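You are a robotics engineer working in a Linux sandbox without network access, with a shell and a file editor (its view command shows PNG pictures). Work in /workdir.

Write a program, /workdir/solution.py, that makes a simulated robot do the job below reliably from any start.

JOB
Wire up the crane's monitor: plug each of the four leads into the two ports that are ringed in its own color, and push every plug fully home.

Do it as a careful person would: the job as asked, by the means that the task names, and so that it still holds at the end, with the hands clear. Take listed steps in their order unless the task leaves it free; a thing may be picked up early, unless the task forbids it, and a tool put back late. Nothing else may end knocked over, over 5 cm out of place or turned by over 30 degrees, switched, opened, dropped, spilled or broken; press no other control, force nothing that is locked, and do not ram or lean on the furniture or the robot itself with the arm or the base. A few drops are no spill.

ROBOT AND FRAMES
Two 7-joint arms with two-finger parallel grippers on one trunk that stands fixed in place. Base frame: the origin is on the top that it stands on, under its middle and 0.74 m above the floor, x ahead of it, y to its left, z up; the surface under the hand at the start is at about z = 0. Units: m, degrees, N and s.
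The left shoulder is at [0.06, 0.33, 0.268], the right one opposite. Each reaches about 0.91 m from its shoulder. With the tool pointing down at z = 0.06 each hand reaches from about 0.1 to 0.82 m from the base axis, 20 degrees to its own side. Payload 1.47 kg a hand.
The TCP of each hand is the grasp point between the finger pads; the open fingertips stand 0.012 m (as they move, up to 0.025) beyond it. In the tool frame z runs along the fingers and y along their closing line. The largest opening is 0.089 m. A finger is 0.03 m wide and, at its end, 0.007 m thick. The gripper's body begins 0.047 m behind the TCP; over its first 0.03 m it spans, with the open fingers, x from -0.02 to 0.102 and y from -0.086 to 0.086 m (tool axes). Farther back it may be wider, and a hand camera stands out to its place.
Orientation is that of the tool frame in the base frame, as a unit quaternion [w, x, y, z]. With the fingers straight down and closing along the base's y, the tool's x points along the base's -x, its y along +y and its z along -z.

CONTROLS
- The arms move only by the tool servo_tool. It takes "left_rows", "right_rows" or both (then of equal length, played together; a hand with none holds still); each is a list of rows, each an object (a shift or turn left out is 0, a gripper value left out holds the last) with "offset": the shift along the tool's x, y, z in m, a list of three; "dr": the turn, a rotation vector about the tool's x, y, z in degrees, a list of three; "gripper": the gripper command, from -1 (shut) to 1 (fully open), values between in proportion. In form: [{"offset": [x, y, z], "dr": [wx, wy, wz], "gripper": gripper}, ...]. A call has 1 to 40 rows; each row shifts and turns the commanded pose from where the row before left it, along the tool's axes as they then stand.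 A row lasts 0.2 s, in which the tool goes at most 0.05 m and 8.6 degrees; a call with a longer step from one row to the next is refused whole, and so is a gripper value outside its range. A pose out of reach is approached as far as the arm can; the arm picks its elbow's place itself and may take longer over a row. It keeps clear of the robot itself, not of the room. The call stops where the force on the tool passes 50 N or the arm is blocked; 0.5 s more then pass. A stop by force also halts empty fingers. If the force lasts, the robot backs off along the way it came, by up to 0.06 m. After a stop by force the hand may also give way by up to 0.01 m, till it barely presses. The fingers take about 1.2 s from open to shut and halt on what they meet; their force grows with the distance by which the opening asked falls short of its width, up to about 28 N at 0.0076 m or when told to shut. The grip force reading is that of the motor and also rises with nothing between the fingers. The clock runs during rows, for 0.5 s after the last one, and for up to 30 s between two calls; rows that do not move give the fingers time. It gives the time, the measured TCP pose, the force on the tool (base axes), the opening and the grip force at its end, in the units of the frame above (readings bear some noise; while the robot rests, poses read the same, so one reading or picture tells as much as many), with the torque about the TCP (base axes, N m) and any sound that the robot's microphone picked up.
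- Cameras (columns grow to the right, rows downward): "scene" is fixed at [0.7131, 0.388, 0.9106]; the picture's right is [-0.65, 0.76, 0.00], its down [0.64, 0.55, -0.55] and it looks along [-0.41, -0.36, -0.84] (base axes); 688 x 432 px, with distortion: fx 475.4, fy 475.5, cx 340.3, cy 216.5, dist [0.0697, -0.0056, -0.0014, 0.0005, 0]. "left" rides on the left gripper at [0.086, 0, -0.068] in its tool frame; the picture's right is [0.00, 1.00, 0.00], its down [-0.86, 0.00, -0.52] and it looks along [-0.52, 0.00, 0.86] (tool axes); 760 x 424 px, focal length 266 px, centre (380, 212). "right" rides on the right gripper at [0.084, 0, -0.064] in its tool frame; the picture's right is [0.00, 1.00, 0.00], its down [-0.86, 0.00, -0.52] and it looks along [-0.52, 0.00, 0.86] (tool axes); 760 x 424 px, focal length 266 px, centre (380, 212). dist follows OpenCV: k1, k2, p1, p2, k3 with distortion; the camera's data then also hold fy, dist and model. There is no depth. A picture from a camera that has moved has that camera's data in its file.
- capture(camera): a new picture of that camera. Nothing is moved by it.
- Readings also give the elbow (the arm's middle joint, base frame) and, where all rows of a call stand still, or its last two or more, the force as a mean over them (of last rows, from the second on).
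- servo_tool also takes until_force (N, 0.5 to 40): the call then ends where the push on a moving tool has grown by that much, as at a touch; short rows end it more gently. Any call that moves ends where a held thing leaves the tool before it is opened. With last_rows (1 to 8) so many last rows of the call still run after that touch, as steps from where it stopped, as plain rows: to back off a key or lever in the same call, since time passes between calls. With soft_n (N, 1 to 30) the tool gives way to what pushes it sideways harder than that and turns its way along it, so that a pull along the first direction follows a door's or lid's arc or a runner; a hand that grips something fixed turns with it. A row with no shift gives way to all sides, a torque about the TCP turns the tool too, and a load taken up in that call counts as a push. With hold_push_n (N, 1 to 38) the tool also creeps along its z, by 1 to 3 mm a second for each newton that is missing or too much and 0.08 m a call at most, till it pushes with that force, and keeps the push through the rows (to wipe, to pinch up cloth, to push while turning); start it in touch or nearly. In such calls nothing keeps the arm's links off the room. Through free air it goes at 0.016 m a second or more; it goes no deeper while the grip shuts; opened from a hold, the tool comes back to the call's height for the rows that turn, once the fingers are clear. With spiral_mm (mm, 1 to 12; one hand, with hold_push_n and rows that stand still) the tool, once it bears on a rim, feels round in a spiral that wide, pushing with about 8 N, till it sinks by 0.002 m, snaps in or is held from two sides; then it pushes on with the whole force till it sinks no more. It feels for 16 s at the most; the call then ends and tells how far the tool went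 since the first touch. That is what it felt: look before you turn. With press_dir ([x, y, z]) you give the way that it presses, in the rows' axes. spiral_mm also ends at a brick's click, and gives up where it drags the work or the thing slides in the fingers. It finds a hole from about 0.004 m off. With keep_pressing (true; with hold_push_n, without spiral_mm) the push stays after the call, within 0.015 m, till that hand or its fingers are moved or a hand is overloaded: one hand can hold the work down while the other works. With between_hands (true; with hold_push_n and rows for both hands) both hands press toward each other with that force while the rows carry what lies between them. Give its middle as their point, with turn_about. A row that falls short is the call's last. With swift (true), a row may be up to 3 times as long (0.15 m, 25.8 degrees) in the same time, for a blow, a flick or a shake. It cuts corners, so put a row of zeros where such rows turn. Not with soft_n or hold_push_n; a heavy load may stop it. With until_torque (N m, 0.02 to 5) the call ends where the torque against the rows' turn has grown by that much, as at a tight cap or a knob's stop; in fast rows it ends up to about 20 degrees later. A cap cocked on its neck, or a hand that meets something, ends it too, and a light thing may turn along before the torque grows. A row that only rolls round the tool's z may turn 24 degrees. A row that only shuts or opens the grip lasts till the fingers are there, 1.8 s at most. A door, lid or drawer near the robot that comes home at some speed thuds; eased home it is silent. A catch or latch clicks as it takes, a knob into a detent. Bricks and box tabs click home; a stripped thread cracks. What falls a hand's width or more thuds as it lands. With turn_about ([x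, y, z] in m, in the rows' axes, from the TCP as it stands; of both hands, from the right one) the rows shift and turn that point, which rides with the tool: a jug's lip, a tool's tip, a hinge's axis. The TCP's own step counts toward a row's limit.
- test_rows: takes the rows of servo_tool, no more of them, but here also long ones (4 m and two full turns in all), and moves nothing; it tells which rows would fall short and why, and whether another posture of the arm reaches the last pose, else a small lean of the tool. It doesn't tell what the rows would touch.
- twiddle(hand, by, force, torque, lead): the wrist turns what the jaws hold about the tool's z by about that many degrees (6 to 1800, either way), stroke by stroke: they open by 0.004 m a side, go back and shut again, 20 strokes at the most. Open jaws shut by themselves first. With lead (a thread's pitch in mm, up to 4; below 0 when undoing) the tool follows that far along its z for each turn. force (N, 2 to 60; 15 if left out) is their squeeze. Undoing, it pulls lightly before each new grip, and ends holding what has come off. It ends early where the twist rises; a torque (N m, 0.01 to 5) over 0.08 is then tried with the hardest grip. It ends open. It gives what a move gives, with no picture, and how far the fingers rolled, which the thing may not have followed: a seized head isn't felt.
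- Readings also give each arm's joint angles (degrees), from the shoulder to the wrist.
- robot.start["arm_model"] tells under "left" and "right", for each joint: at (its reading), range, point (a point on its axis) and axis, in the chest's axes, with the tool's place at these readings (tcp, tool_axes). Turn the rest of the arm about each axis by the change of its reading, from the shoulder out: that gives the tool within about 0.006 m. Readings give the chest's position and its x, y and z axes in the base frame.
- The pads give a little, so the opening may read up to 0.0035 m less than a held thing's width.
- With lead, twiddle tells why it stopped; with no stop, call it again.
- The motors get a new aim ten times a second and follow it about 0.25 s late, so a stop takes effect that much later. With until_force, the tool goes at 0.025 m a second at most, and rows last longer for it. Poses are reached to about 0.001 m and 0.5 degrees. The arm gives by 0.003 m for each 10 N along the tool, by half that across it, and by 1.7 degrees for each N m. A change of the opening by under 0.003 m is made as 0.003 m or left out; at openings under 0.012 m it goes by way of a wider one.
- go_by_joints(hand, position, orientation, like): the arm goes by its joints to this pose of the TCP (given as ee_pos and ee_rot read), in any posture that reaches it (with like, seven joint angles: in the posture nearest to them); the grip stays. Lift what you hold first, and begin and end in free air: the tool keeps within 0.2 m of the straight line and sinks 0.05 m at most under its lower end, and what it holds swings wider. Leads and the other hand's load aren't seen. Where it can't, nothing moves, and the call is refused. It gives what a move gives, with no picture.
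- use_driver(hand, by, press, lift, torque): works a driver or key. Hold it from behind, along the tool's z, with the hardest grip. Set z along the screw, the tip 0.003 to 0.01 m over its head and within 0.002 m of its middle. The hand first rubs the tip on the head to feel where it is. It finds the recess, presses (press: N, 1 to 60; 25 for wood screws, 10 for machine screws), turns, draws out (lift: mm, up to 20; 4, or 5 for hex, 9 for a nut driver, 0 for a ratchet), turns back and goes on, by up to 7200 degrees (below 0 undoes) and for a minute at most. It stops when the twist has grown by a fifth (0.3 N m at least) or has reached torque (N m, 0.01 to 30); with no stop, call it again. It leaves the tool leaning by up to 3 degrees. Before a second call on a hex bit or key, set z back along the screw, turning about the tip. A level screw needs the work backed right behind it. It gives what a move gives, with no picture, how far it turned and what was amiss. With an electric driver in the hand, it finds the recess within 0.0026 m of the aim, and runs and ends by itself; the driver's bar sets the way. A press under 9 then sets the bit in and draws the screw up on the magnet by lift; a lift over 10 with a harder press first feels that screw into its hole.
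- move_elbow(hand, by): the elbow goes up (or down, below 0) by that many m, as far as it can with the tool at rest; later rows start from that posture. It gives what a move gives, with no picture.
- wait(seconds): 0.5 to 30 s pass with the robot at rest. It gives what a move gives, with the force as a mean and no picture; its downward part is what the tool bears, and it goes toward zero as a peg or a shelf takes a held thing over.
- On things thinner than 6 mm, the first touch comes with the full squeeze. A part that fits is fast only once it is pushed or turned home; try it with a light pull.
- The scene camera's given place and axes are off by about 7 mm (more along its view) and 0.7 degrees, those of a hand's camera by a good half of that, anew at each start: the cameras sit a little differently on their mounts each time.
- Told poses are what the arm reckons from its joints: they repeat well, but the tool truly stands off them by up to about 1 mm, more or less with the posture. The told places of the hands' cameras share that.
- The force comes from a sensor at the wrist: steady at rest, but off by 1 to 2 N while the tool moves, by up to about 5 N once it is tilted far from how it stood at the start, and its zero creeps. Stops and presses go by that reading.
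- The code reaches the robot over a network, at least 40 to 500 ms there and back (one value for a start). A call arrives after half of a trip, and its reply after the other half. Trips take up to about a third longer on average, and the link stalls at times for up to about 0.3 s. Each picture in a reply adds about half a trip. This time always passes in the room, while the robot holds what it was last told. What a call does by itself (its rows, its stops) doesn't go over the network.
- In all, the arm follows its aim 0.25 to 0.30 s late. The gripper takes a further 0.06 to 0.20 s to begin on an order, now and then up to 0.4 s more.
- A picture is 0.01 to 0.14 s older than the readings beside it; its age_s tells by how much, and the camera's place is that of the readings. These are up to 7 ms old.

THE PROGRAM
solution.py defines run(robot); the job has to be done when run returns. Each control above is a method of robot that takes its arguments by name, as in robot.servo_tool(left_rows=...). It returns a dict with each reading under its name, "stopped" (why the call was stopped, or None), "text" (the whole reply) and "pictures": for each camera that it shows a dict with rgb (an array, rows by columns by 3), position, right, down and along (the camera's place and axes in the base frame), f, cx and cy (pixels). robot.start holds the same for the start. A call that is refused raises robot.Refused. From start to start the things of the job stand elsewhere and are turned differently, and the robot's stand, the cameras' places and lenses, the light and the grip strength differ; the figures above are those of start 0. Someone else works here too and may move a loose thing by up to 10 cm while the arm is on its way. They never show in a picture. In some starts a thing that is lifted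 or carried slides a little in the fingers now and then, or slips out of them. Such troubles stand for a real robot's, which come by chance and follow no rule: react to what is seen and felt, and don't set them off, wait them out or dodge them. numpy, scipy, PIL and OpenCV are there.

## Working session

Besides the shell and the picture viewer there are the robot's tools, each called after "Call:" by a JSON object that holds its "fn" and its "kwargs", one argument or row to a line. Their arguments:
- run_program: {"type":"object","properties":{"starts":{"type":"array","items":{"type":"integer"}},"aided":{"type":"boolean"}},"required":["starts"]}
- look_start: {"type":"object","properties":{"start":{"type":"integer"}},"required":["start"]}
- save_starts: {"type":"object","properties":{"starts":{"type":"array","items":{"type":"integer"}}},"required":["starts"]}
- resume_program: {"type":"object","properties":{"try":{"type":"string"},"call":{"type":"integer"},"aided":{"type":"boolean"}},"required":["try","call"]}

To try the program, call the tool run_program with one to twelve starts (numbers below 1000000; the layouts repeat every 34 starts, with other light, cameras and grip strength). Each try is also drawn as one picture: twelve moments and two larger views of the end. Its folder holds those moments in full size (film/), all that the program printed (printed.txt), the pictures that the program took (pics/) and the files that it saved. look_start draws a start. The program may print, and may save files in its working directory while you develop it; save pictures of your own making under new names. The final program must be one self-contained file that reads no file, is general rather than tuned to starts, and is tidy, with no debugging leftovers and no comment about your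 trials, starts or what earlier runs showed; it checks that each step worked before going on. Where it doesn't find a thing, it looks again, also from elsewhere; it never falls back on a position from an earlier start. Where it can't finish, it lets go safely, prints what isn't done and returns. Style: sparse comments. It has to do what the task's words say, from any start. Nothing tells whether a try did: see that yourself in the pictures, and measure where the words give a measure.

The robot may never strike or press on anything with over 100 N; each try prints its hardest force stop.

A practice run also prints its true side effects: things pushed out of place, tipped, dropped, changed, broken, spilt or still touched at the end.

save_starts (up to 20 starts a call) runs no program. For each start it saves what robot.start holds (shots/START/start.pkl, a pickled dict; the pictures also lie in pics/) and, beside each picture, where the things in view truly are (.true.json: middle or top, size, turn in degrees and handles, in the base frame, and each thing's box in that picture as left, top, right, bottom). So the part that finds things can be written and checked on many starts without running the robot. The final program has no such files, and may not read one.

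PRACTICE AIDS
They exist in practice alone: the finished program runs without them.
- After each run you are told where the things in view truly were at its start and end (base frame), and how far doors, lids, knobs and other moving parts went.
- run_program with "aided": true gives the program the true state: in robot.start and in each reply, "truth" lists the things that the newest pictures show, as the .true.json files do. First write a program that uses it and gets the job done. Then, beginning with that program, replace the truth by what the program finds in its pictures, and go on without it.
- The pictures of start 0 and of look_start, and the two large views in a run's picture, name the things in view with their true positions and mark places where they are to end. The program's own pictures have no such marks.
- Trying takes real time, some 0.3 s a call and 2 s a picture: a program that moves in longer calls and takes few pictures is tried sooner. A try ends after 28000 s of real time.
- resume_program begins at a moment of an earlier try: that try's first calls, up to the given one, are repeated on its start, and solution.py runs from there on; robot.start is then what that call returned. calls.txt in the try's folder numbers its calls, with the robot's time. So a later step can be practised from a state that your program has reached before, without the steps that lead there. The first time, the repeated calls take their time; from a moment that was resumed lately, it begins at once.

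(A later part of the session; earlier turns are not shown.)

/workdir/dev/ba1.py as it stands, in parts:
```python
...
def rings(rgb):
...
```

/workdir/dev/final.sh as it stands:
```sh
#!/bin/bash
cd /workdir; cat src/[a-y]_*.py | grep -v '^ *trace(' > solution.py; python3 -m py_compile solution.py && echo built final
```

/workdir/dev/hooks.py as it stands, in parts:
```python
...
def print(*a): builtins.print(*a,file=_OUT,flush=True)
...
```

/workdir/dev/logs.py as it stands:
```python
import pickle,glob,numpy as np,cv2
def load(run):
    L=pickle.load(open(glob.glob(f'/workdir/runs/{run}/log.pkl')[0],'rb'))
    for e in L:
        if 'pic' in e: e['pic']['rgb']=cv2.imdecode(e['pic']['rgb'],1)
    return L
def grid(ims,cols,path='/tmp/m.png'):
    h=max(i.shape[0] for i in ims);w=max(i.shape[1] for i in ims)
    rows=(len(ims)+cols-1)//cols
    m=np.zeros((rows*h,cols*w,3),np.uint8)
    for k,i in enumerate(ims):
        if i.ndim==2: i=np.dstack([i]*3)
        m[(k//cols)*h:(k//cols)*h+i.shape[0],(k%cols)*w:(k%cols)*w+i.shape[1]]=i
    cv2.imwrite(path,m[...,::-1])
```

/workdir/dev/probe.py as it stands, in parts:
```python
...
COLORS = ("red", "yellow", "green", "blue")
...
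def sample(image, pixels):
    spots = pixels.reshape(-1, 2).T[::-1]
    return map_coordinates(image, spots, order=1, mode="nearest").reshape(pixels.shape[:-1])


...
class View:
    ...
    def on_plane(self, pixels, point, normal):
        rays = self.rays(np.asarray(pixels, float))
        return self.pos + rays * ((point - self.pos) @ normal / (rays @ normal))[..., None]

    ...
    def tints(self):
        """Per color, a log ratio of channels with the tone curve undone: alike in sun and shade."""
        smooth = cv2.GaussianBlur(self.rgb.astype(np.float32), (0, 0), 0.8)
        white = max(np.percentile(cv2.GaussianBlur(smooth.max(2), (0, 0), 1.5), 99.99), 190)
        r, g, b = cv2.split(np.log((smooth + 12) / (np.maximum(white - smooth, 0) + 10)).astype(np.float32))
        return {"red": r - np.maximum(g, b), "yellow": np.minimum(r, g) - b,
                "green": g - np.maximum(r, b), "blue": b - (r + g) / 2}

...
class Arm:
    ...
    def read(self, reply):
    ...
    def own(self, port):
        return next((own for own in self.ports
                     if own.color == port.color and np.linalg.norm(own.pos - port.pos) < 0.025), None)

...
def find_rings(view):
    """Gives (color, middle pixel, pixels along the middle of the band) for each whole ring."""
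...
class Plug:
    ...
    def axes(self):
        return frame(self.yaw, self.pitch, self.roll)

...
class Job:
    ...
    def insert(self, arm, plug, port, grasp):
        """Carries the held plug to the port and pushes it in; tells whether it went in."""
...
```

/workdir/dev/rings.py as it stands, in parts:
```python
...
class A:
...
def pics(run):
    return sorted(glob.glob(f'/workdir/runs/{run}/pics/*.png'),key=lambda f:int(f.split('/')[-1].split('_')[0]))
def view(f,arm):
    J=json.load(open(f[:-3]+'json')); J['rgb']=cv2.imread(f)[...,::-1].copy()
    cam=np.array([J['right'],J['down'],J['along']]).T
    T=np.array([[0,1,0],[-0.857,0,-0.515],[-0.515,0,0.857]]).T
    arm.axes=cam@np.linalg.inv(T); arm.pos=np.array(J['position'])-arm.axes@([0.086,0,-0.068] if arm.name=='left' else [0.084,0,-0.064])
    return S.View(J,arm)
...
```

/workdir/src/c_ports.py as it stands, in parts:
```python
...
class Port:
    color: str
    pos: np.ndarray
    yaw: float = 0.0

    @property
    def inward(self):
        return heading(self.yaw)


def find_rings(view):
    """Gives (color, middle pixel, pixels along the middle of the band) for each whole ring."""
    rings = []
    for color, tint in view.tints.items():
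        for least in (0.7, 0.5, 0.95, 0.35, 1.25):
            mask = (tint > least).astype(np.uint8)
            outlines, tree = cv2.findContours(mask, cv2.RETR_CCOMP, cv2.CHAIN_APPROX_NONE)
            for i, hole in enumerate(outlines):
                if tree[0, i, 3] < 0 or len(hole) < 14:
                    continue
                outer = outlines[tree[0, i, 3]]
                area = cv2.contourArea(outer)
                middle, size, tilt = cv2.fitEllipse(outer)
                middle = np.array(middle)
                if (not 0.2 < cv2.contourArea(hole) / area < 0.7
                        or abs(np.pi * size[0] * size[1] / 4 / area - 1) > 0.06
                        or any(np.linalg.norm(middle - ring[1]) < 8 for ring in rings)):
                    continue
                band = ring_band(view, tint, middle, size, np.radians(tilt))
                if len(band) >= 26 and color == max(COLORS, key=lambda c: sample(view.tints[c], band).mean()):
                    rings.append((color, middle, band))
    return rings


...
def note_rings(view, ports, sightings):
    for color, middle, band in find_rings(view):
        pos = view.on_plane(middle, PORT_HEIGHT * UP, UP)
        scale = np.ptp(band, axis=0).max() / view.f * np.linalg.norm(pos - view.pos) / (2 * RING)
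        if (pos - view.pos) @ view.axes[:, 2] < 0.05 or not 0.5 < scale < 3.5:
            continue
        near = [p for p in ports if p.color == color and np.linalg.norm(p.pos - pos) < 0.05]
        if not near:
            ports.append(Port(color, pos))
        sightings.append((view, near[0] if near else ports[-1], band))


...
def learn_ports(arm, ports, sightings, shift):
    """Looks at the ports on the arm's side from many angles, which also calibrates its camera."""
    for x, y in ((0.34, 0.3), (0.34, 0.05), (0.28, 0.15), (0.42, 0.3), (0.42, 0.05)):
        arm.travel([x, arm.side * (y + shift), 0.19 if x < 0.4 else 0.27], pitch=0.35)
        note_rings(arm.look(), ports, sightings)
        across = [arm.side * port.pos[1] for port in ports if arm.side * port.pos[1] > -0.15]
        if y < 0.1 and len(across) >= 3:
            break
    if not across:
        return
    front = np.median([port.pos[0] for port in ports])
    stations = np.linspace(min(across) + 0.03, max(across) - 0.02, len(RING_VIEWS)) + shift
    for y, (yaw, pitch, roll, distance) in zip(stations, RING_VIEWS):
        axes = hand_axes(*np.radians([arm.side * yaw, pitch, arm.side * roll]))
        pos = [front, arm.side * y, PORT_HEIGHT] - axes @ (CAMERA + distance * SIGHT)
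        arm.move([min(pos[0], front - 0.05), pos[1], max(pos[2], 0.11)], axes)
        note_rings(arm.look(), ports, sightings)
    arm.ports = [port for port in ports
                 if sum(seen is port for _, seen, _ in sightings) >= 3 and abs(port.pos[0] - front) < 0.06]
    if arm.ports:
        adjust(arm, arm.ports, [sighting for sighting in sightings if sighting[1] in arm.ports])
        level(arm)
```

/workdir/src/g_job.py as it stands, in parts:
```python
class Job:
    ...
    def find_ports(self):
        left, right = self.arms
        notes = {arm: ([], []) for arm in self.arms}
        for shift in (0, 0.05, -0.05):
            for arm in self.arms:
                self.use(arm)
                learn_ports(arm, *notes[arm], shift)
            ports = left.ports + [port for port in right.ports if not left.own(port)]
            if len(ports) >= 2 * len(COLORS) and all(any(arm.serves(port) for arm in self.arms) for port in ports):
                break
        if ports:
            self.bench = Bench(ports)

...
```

View /tmp/m.png

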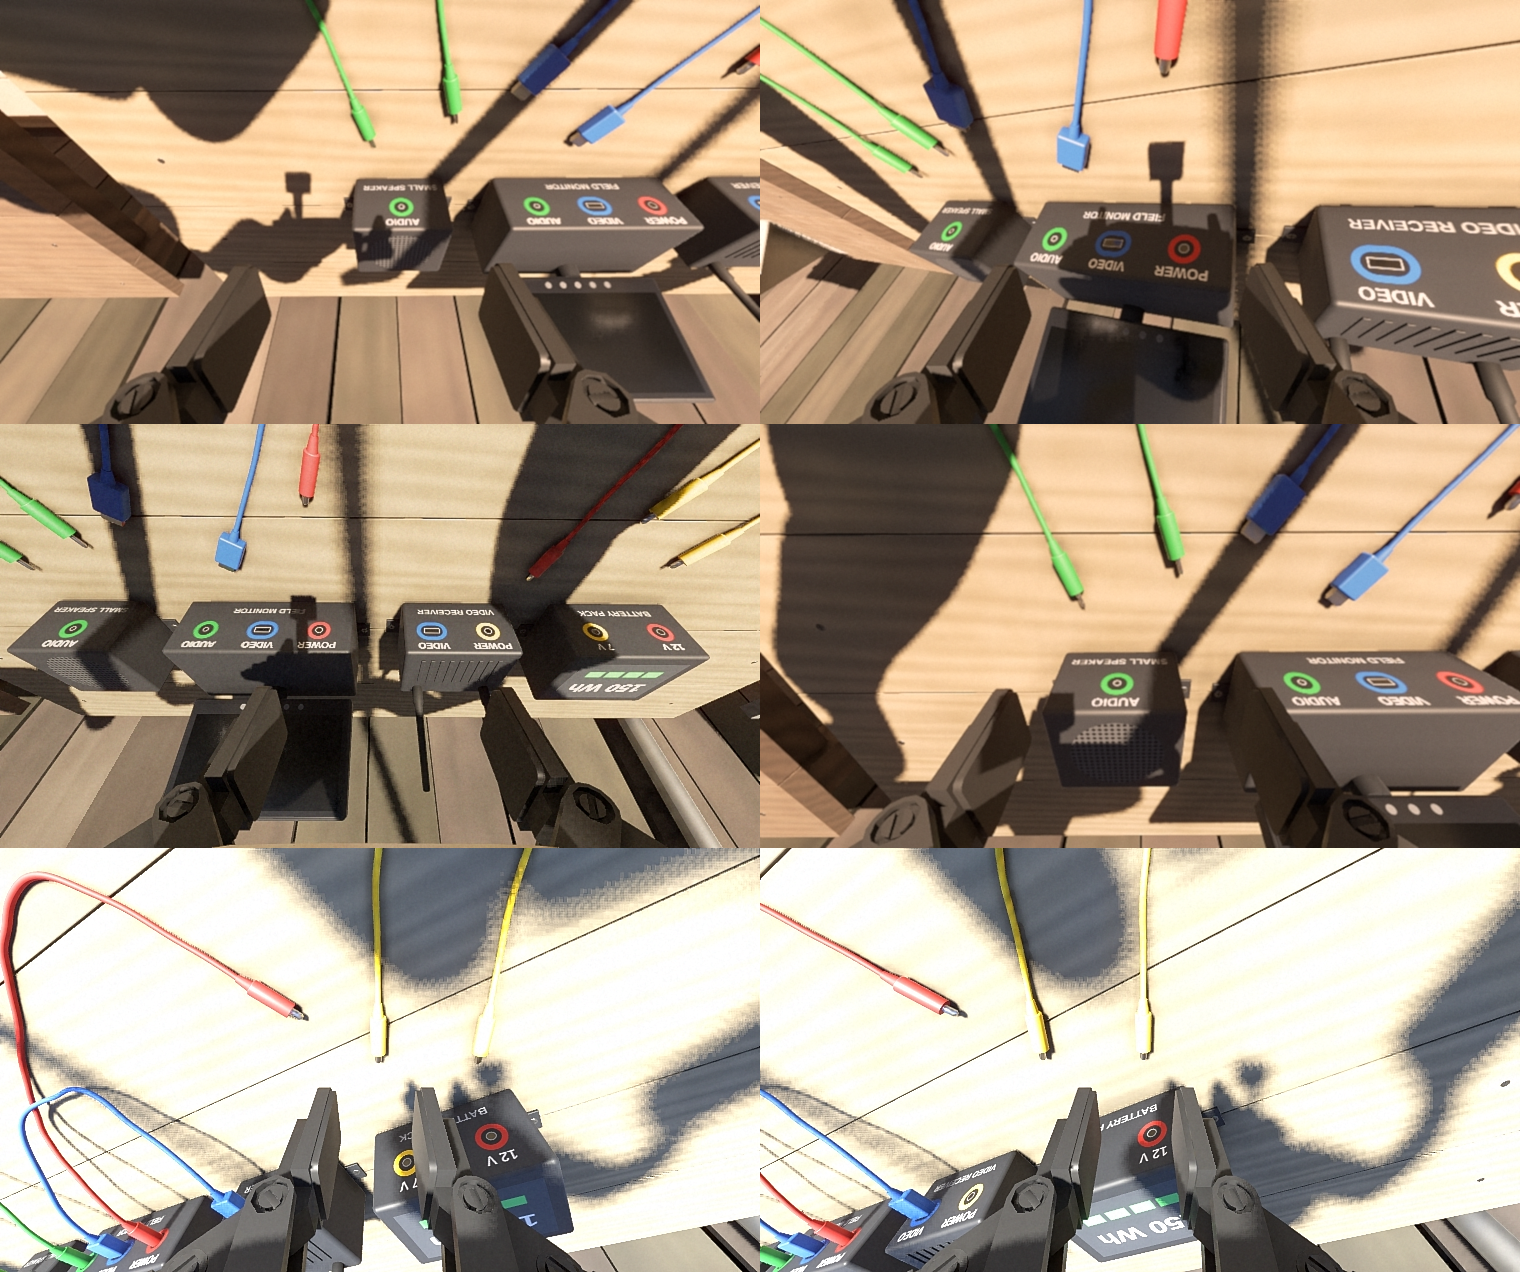

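```bash
cd /workdir && nproc && ls -d runs/*start* | wc -l && cat > dev/ringstat.py <<'E'
import sys,glob,pickle; sys.path.insert(0,'/workdir/dev')
from rings import *
from multiprocessing import Pool
cv2.setNumThreads(1)
ORDER=[('green',-0.275),('green',-0.135),('blue',-0.075),('red',-0.015),('blue',0.105),('yellow',0.165),('yellow',0.28),('red',0.35)]
def one(run):
    out=[]; arms={n:A(n) for n in('left','right')}
    for f in pics(run):
        n=int(f.split('/')[-1].split('_')[0]); h=f.split('_')[-1][:-4]
        if h=='scene' or n==0: continue
        v=view(f,arms[h])
        if v.axes[0,2]<0.3 and len(out)>60 and n>45 and v.pos[2]>0.24: break
        if n>75: break
        for color,mid,band in S.find_rings(v):
            pos=v.on_plane(mid,S.PORT_HEIGHT*S.UP,S.UP)
            scale=np.ptp(band,axis=0).max()/v.f*np.linalg.norm(pos-v.pos)/(2*S.RING)
            if not 0.5<scale<3.5: continue
            rgb=[S.sample(v.rgb[...,k].astype(float),band).mean() for k in range(3)]
            out.append(dict(run=run,n=n,h=h,color=color,pos=pos,rgb=rgb,t={c:S.sample(v.tints[c],band).mean() for c in S.COLORS},mid=mid,scale=scale))
    if not out: return []
    P=np.array([o['pos'] for o in out])
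    best=max((-0.05,0,0.05,0.1),key=lambda s:sum(any(c==o['color'] and abs(y+s-o['pos'][1])<0.02 for c,y in ORDER) for o in out))
    for o in out:
        o['true']=next((c for c,y in ORDER if abs(y+best-o['pos'][1])<0.02 and abs(o['pos'][0]-0.45)<0.016),None)
    return out
if __name__=='__main__':
    runs={}
    for d in sorted(glob.glob('/workdir/runs/0[1-3]*_start*')):
        if len(glob.glob(d+'/pics/*.png'))>80: runs[d.split('start')[1]]=d.split('/')[-1]
    print(len(runs))
    with Pool(4) as p: R=sum(p.map(one,list(runs.values()),1),[])
    pickle.dump(R,open('/tmp/rings.pkl','wb'))
E
time python3 dev/ringstat.py
```

```text
2
158
116
real	1m12.722s
user	2m9.792s
sys	0m13.178s
```

```bash
cd /workdir && python3 - <<'E'
import pickle,numpy as np,cv2,collections,colorsys
R=pickle.load(open('/tmp/rings.pkl','rb'))
print(len(R),collections.Counter((o['true'],o['color']) for o in R))
print(collections.Counter((o['run'],o['h'],o['true'],o['color']) for o in R if o['true'] and o['true']!=o['color']))
for c in ('red','yellow','green','blue',None):
    H=np.array([colorsys.rgb_to_hsv(*(np.array(o['rgb'])/255)) for o in R if o['true']==c]); h=(H[:,0]*360+60)%360-60
    print(c,len(h),'hue',np.percentile(h,[0,0.2,1,50,99,99.8,100]).round(),'sat',np.percentile(H[:,1],[0,1,50,100]).round(2))
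im=np.full((700,1400,3),255,np.uint8)
C={'red':(0,0,255),'yellow':(0,200,220),'green':(0,160,0),'blue':(255,0,0),None:(0,0,0)}
for o in R:
    h,s,v=colorsys.rgb_to_hsv(*(np.array(o['rgb'])/255)); h=(h*360+60)%360
    cv2.circle(im,(int(h*1400/360),int(700-s*690)),1,C[o['true']],-1)
cv2.imwrite('/tmp/m.png',im)
print(collections.Counter((o['run'],o['h'],o['color'],round(o['pos'][0]*20)/20,round(o['pos'][1]*20)/20) for o in R if not o['true']).most_common(15))
E
```

```text
12936 Counter({('blue', 'blue'): 3877, ('green', 'green'): 2972, ('red', 'red'): 2897, ('yellow', 'yellow'): 2832, (None, 'yellow'): 92, (None, 'green'): 88, (None, 'red'): 78, (None, 'blue'): 56, ('green', 'yellow'): 35, ('yellow', 'green'): 5, ('yellow', 'red'): 4})
Counter({('039_start847765', 'right', 'green', 'yellow'): 10, ('034_start34020', 'right', 'green', 'yellow'): 5, ('035_start943862', 'right', 'yellow', 'green'): 3, ('036_start655587', 'right', 'green', 'yellow'): 3, ('039_start941393', 'left', 'green', 'yellow'): 3, ('022_start680009', 'right', 'yellow', 'green'): 2, ('030_start20', 'right', 'green', 'yellow'): 2, ('034_start148842', 'left', 'green', 'yellow'): 2, ('017_start16', 'right', 'green', 'yellow'): 1, ('022_start714010', 'left', 'yellow', 'red'): 1, ('023_start738857', 'right', 'green', 'yellow'): 1, ('023_start838283', 'right', 'green', 'yellow'): 1, ('030_start32', 'left', 'green', 'yellow'): 1, ('030_start32', 'right', 'green', 'yellow'): 1, ('033_start123746', 'left', 'green', 'yellow'): 1, ('034_start187305', 'left', 'green', 'yellow'): 1, ('034_start187305', 'right', 'green', 'yellow'): 1, ('035_start807383', 'right', 'yellow', 'red'): 1, ('035_start853462', 'right', 'green', 'yellow'): 1, ('039_start847765', 'right', 'yellow', 'red'): 1, ('039_start941393', 'left', 'yellow',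 'red'): 1, ('039_start941393', 'right', 'green', 'yellow'): 1})
red 2897 hue [-4. -2. -1.  5.  8.  9. 10.] sat [0.22 0.33 0.55 0.87]
yellow 2841 hue [  6.  38.  40.  52.  71.  80. 112.] sat [0.04 0.07 0.28 0.93]
green 3007 hue [ 60.  65.  75. 123. 138. 142. 145.] sat [0.19 0.33 0.5  0.67]
blue 3877 hue [192. 199. 204. 213. 224. 225. 227.] sat [0.28 0.37 0.53 0.79]
None 314 hue [  0.   2.   3.  59. 224. 226. 226.] sat [0.05 0.09 0.42 0.81]
[(('021_start510018', 'left', 'blue', 0.45, 0.0), 4), (('022_start714010', 'left', 'yellow', 0.45, 0.25), 4), (('017_start2', 'right', 'green', 0.45, -0.15), 3), (('022_start714010', 'left', 'blue', 0.45, -0.05), 3), (('017_start2', 'right', 'green', 0.45, -0.3), 2), (('013_start11', 'right', 'yellow', 0.45, 0.3), 2), (('013_start11', 'right', 'blue', 0.45, 0.15), 2), (('018_start204003', 'left', 'green', 0.45, -0.1), 2), (('021_start238015', 'left', 'green', 0.45, -0.1), 2), (('021_start510018', 'left', 'green', 0.45, -0.2), 2), (('021_start510018', 'left', 'green', 0.45, -0.1), 2), (('021_start510018', 'left', 'red', 0.45, 0.05), 2), (('022_start544001', 'right', 'blue', 0.45, 0.2), 2), (('022_start646006', 'right', 'blue', 0.45, 0.05), 2), (('022_start646006', 'right', 'green', 0.45, -0.3), 2)]
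```

View /tmp/m.png

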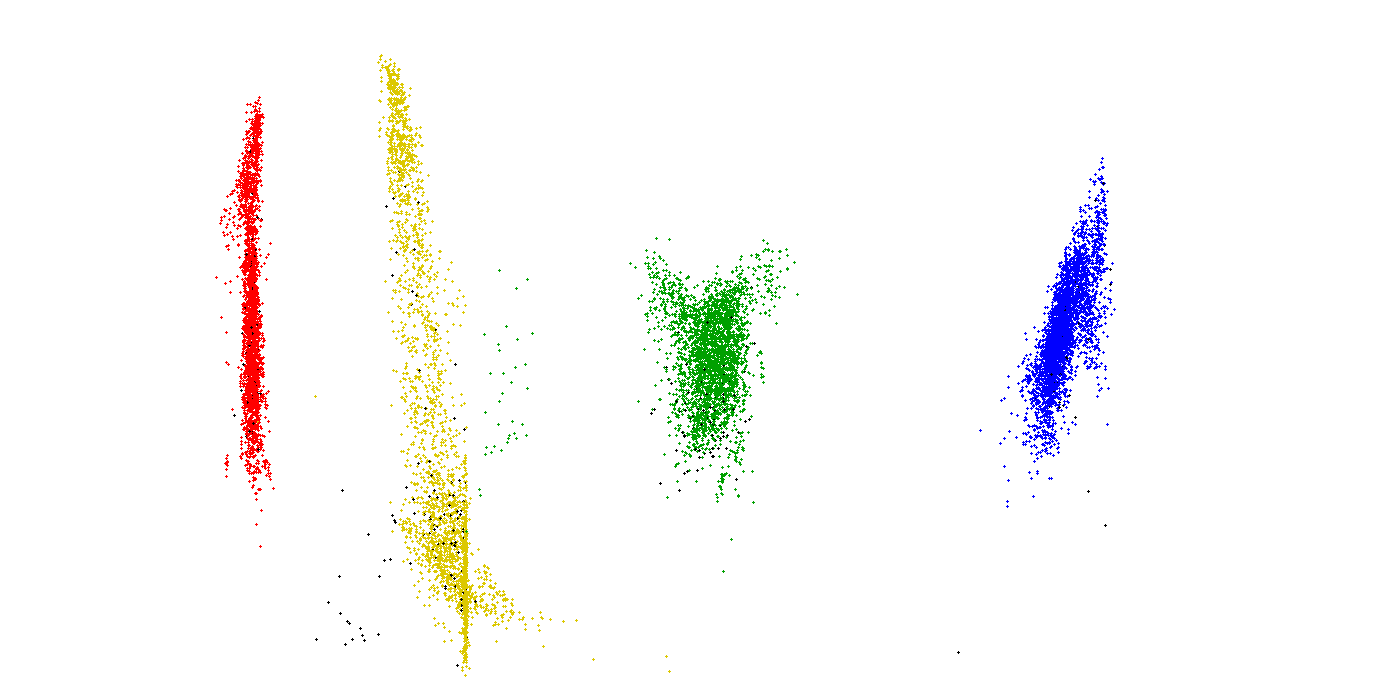

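```bash
cd /workdir && python3 - <<'E'
import sys,pickle; sys.path.insert(0,'dev')
from rings import *
from logs import grid
R=pickle.load(open('/tmp/rings.pkl','rb'))
bad=[o for o in R if o['true'] and o['true']!=o['color']]
ims=[]
for o in bad:
    f=f"runs/{o['run']}/pics/{o['n']:03d}_{o['h']}.png"; v=view(f,A(o['h']))
    band=[b for c,m,b in S.find_rings(v) if np.linalg.norm(m-o['mid'])<1][0]
    pts=o['mid']+(band-o['mid'])*np.linspace(0.5,1.4,10)[:,None,None]
    t={c:round(float(S.sample(v.tints[c],pts).max(0).mean()),2) for c in S.COLORS}
    print(o['run'],o['n'],o['true'],o['color'],t,round(o['scale'],2))
    x,y=o['mid'].round().astype(int); pad=np.pad(v.rgb,((40,40),(40,40),(0,0)))[y:y+80,x:x+80]
    im=cv2.resize(pad,None,fx=2.5,fy=2.5,interpolation=cv2.INTER_CUBIC)
    for p in band: cv2.circle(im,tuple(((p-[x,y]+40.5)*2.5).astype(int).tolist()),1,(255,0,255),-1)
    ims.append(im)
grid(ims,9)
E
```

```text
017_start16 54 green yellow {'red': 0.21, 'yellow': 0.47, 'green': 0.78, 'blue': -0.37} 0.66
022_start680009 38 yellow green {'red': 0.07, 'yellow': 0.48, 'green': 0.5, 'blue': -0.08} 1.16
022_start680009 40 yellow green {'red': 0.11, 'yellow': 0.79, 'green': 0.79, 'blue': -0.07} 1.65
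022_start714010 11 yellow red {'red': 1.44, 'yellow': 0.15, 'green': -0.67, 'blue': -0.43} 1.23
023_start738857 55 green yellow {'red': 0.28, 'yellow': 0.45, 'green': 0.52, 'blue': -0.35} 0.79
023_start838283 34 green yellow {'red': 0.17, 'yellow': 0.45, 'green': 0.66, 'blue': -0.36} 0.72
030_start20 42 green yellow {'red': 0.19, 'yellow': 0.43, 'green': 0.68, 'blue': -0.32} 1.43
030_start20 44 green yellow {'red': 0.18, 'yellow': 0.42, 'green': 0.54, 'blue': -0.31} 0.69
030_start32 6 green yellow {'red': 0.26, 'yellow': 0.44, 'green': 0.99, 'blue': -0.41} 0.87
030_start32 56 green yellow {'red': 0.15, 'yellow': 0.44, 'green': 0.56, 'blue': -0.35} 0.66
033_start123746 6 green yellow {'red': 0.21, 'yellow': 0.42, 'green': 0.84, 'blue': -0.37} 0.83
034_start34020 35 green yellow {'red': 0.22, 'yellow': 0.42, 'green': 0.5, 'blue': -0.34} 0.71
034_start34020 40 green yellow {'red': 0.16, 'yellow': 0.44, 'green': 0.3, 'blue': -0.42} 0.65
034_start34020 43 green yellow {'red': 0.24, 'yellow': 0.41, 'green': 0.56, 'blue': -0.35} 1.2
034_start34020 45 green yellow {'red': 0.18, 'yellow': 0.4, 'green': 0.45, 'blue': -0.34} 0.58
034_start34020 55 green yellow {'red': 0.22, 'yellow': 0.42, 'green': 0.57, 'blue': -0.32} 0.61
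034_start148842 9 green yellow {'red': 0.21, 'yellow': 0.44, 'green': 0.76, 'blue': -0.34} 0.67
034_start148842 19 green yellow {'red': 0.14, 'yellow': 0.39, 'green': 0.57, 'blue': -0.38} 0.62
034_start187305 8 green yellow {'red': 0.19, 'yellow': 0.43, 'green': 0.53, 'blue': -0.35} 0.89
034_start187305 52 green yellow {'red': 0.18, 'yellow': 0.41, 'green': 0.51, 'blue': -0.36} 0.62
035_start807383 38 yellow red {'red': 1.11, 'yellow': 1.04, 'green': -0.32, 'blue': -0.43} 1.11
035_start853462 45 green yellow {'red': 0.09, 'yellow': 0.4, 'green': 0.42, 'blue': -0.32} 0.65
035_start943862 37 yellow green {'red': 0.06, 'yellow': 0.67, 'green': 0.57, 'blue': -0.05} 1.69
035_start943862 37 yellow green {'red': 0.06, 'yellow': 0.32, 'green': 0.63, 'blue': -0.02} 1.14
035_start943862 39 yellow green {'red': 0.1, 'yellow': 0.39, 'green': 0.89, 'blue': 0.0} 1.63
036_start655587 39 green yellow {'red': 0.24, 'yellow': 0.43, 'green': 0.77, 'blue': -0.36} 1.1
036_start655587 46 green yellow {'red': 0.16, 'yellow': 0.39, 'green': 0.64, 'blue': -0.36} 0.7
036_start655587 51 green yellow {'red': 0.27, 'yellow': 0.47, 'green': 0.65, 'blue': -0.36} 0.71
039_start847765 32 green yellow {'red': 0.29, 'yellow': 0.46, 'green': 0.95, 'blue': -0.43} 0.57
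039_start847765 32 green yellow {'red': 0.27, 'yellow': 0.47, 'green': 0.82, 'blue': -0.45} 0.69
039_start847765 34 green yellow {'red': 0.27, 'yellow': 0.49, 'green': 0.79, 'blue': -0.48} 0.81
039_start847765 37 green yellow {'red': 0.31, 'yellow': 0.44, 'green': 1.42, 'blue': -0.39} 1.18
039_start847765 42 green yellow {'red': 0.28, 'yellow': 0.44, 'green': 1.2, 'blue': -0.38} 0.92
039_start847765 44 green yellow {'red': 0.3, 'yellow': 0.45, 'green': 1.01, 'blue': -0.42} 0.56
039_start847765 46 yellow red {'red': 1.01, 'yellow': 1.01, 'green': -0.41, 'blue': -0.68} 1.42
039_start847765 49 green yellow {'red': 0.25, 'yellow': 0.44, 'green': 1.02, 'blue': -0.37} 0.56
039_start847765 52 green yellow {'red': 0.31, 'yellow': 0.44, 'green': 1.57, 'blue': -0.37} 0.66
039_start847765 56 green yellow {'red': 0.29, 'yellow': 0.45, 'green': 1.07, 'blue': -0.4} 0.84
039_start847765 56 green yellow {'red': 0.29, 'yellow': 0.46, 'green': 1.17, 'blue': -0.39} 0.64
039_start941393 4 green yellow {'red': 0.23, 'yellow': 0.41, 'green': 0.97, 'blue': -0.35} 1.24
039_start941393 13 green yellow {'red': 0.13, 'yellow': 0.39, 'green': 0.6, 'blue': -0.36} 1.01
039_start941393 18 green yellow {'red': 0.23, 'yellow': 0.43, 'green': 1.01, 'blue': -0.4} 0.87
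039_start941393 25 yellow red {'red': 0.45, 'yellow': 1.83, 'green': -0.22, 'blue': -0.32} 0.89
039_start941393 33 green yellow {'red': 0.21, 'yellow': 0.46, 'green': 0.56, 'blue': -0.34} 0.66
```

View /tmp/m.png

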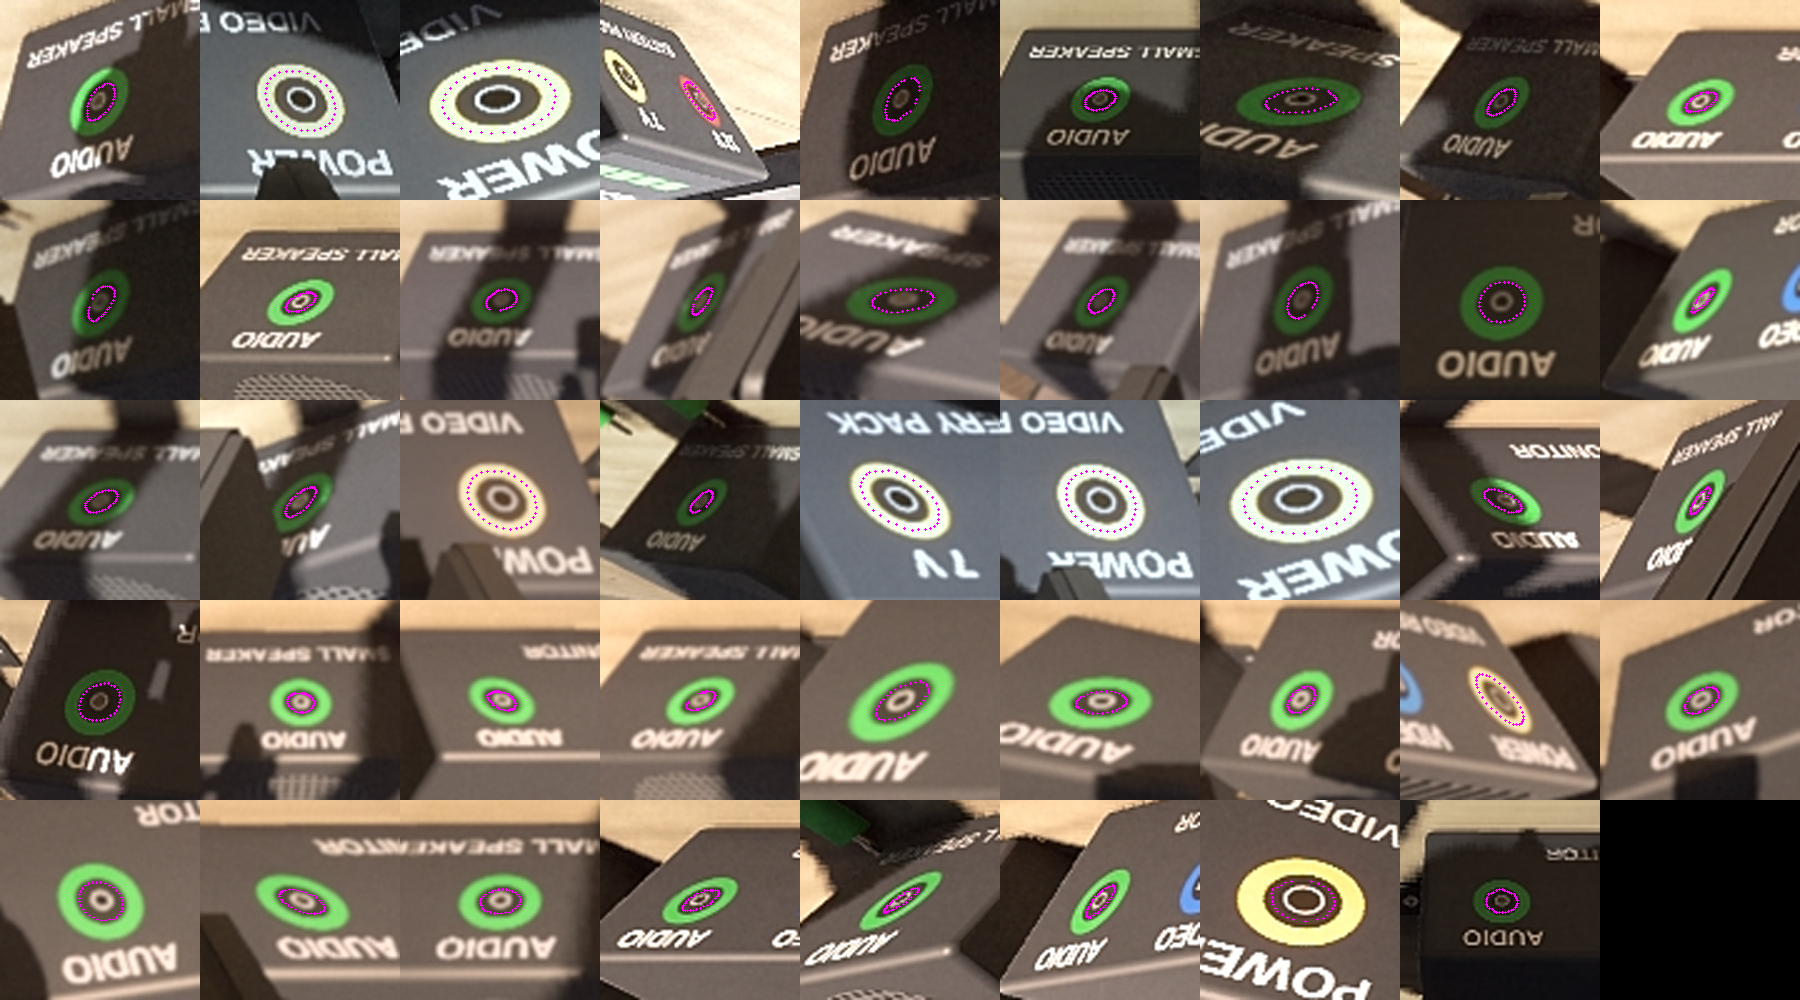

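```bash
cd /workdir && python3 - <<'E'
p='src/c_ports.py'; s=open(p).read()
def sub(a,b):
    global s
    assert s.count(a)==1,a
    s=s.replace(a,b)
sub("""                if len(band) >= 26 and color == max(COLORS, key=lambda c: sample(view.tints[c], band).mean()):
                    rings.append((color, middle, band))
    return rings
""","""                if len(band) >= 26 and ring_color(view, middle, band) == color:
                    rings.append((color, middle, band))
    return rings


def ring_color(view, middle, band):
    \"\"\"The band's color if hue and tint agree on it and it stands out from the dark face round it, else None.\"\"\"
    on, around = (np.float32([sample(view.rgb[..., k], pixels).mean() for k in range(3)])
                  for pixels in (band, middle + 1.45 * (band - middle)))
    hue, saturation, brightness = cv2.cvtColor(on[None, None], cv2.COLOR_RGB2HSV).ravel()
    # Yellow is the only one of the colors that burns out to white.
    color = COLORS[np.searchsorted([22, 88, 168, 300], hue) % 4] if saturation > 0.17 else "yellow"
    strongest = max(COLORS, key=lambda name: sample(view.tints[name], band).mean())
    return color if color == strongest and brightness > around.max() else None
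""")
sub("""    yaw: float = 0.0

    @property
    def inward""","""    yaw: float = 0.0
    seen: int = 0

    @property
    def inward""")
sub("""        near = [p for p in ports if p.color == color and np.linalg.norm(p.pos - pos) < 0.05]
        if not near:
            ports.append(Port(color, pos))
        sightings.append((view, near[0] if near else ports[-1], band))
""","""        port = next((p for p in ports if p.color == color and np.linalg.norm(p.pos - pos) < 0.05), None)
        if not port:
            ports.append(port := Port(color, pos))
        port.seen += 1
        sightings.append((view, port, band))


def best_seen(ports):
    \"\"\"The ports seen most often: one for each place, and two for each color at the most.\"\"\"
    kept = []
    for port in sorted(ports, key=lambda port: -port.seen):
        if (sum(other.color == port.color for other in kept) < 2
                and all(np.linalg.norm(other.pos - port.pos) > 0.03 for other in kept)):
            kept.append(port)
    return kept
""")
sub("""    arm.ports = [port for port in ports
                 if sum(seen is port for _, seen, _ in sightings) >= 3 and abs(port.pos[0] - front) < 0.06]
""","""    arm.ports = best_seen([port for port in ports if port.seen >= 3 and abs(port.pos[0] - front) < 0.06])
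""")
open(p,'w').write(s)
p='src/g_job.py'; s=open(p).read()
sub("""        left, right = self.arms
        notes""","""        notes""")
sub("""            ports = left.ports + [port for port in right.ports if not left.own(port)]
            if len(ports) >= 2""","""            ports = best_seen([port for arm in self.arms for port in arm.ports])
            if len(ports) == 2""")
open(p,'w').write(s)
E
dev/final.sh && cp /tmp/rings.pkl /tmp/rings0.pkl && python3 dev/ringstat.py && python3 - <<'E'
import pickle,numpy as np,collections
for n in ('0',''):
    R=pickle.load(open(f'/tmp/rings{n}.pkl','rb'))
    print(len(R),collections.Counter((o['true'],o['color']) for o in R))
print(collections.Counter((o['run'],o['h'],o['true'],o['color']) for o in R if o['true'] and o['true']!=o['color']))
E
```

```text
built final
116
12936 Counter({('blue', 'blue'): 3877, ('green', 'green'): 2972, ('red', 'red'): 2897, ('yellow', 'yellow'): 2832, (None, 'yellow'): 92, (None, 'green'): 88, (None, 'red'): 78, (None, 'blue'): 56, ('green', 'yellow'): 35, ('yellow', 'green'): 5, ('yellow', 'red'): 4})
12910 Counter({('blue', 'blue'): 3877, ('green', 'green'): 3006, ('red', 'red'): 2897, ('yellow', 'yellow'): 2833, (None, 'yellow'): 92, (None, 'green'): 88, (None, 'red'): 61, (None, 'blue'): 55, ('yellow', 'red'): 1})
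Counter({('022_start714010', 'left', 'yellow', 'red'): 1})
```

```bash
cd /workdir && ls && ls dev src && wc -l solution.py && awk 'length>120' solution.py | wc -l && cat dev/final.sh && diff solution.py dev/final_v2.py
```

```text
__pycache__
dev
pics
runs
shots
solution.py
src
start0
dev:
ba1.py
build.sh
collect.py
ed.py
env.py
exp1.py
final.sh
final_v1.py
final_v2.py
geo.py
hooks.py
inject.py
last.py
lib0.py
logs.py
mkresume.py
mont.py
moved.py
probe.py
rings.py
ringstat.py
seq.py
sheet.py
show.py
sum.sh
t_follow.py
t_hand.py
t_held.py
t_held2.py
t_plugs.py
t_seat.py

src:
a_base.py
b_arm.py
c_ports.py
d_plugs.py
e_bench.py
f_push.py
g_job.py
1165 solution.py
0
#!/bin/bash
cd /workdir; cat src/[a-y]_*.py | grep -v '^ *trace(' > solution.py; python3 -m py_compile solution.py && echo built final
287d286
<     seen: int = 0
313c312
<                 if len(band) >= 26 and ring_color(view, middle, band) == color:
---
>                 if len(band) >= 26 and color == max(COLORS, key=lambda c: sample(view.tints[c], band).mean()):
318,328d316
< def ring_color(view, middle, band):
<     """The band's color if hue and tint agree on it and it stands out from the dark face round it, else None."""
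<     on, around = (np.float32([sample(view.rgb[..., k], pixels).mean() for k in range(3)])
<                   for pixels in (band, middle + 1.45 * (band - middle)))
<     hue, saturation, brightness = cv2.cvtColor(on[None, None], cv2.COLOR_RGB2HSV).ravel()
<     # Yellow is the only one of the colors that burns out to white.
<     color = COLORS[np.searchsorted([22, 88, 168, 300], hue) % 4] if saturation > 0.17 else "yellow"
<     strongest = max(COLORS, key=lambda name: sample(view.tints[name], band).mean())
<     return color if color == strongest and brightness > around.max() else None
< 
< 
349,363c337,340
<         port = next((p for p in ports if p.color == color and np.linalg.norm(p.pos - pos) < 0.05), None)
<         if not port:
<             ports.append(port := Port(color, pos))
<         port.seen += 1
<         sightings.append((view, port, band))
< 
< 
< def best_seen(ports):
<     """The ports seen most often: one for each place, and two for each color at the most."""
<     kept = []
<     for port in sorted(ports, key=lambda port: -port.seen):
<         if (sum(other.color == port.color for other in kept) < 2
<                 and all(np.linalg.norm(other.pos - port.pos) > 0.03 for other in kept)):
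<             kept.append(port)
<     return kept
---
>         near = [p for p in ports if p.color == color and np.linalg.norm(p.pos - pos) < 0.05]
>         if not near:
>             ports.append(Port(color, pos))
>         sightings.append((view, near[0] if near else ports[-1], band))
426c403,404
<     arm.ports = best_seen([port for port in ports if port.seen >= 3 and abs(port.pos[0] - front) < 0.06])
---
>     arm.ports = [port for port in ports
>                  if sum(seen is port for _, seen, _ in sightings) >= 3 and abs(port.pos[0] - front) < 0.06]
897a876
>         left, right = self.arms
903,904c882,883
<             ports = best_seen([port for arm in self.arms for port in arm.ports])
<             if len(ports) == 2 * len(COLORS) and all(any(arm.serves(port) for arm in self.arms) for port in ports):
---
>             ports = left.ports + [port for port in right.ports if not left.own(port)]
>             if len(ports) >= 2 * len(COLORS) and all(any(arm.serves(port) for arm in self.arms) for port in ports):
```

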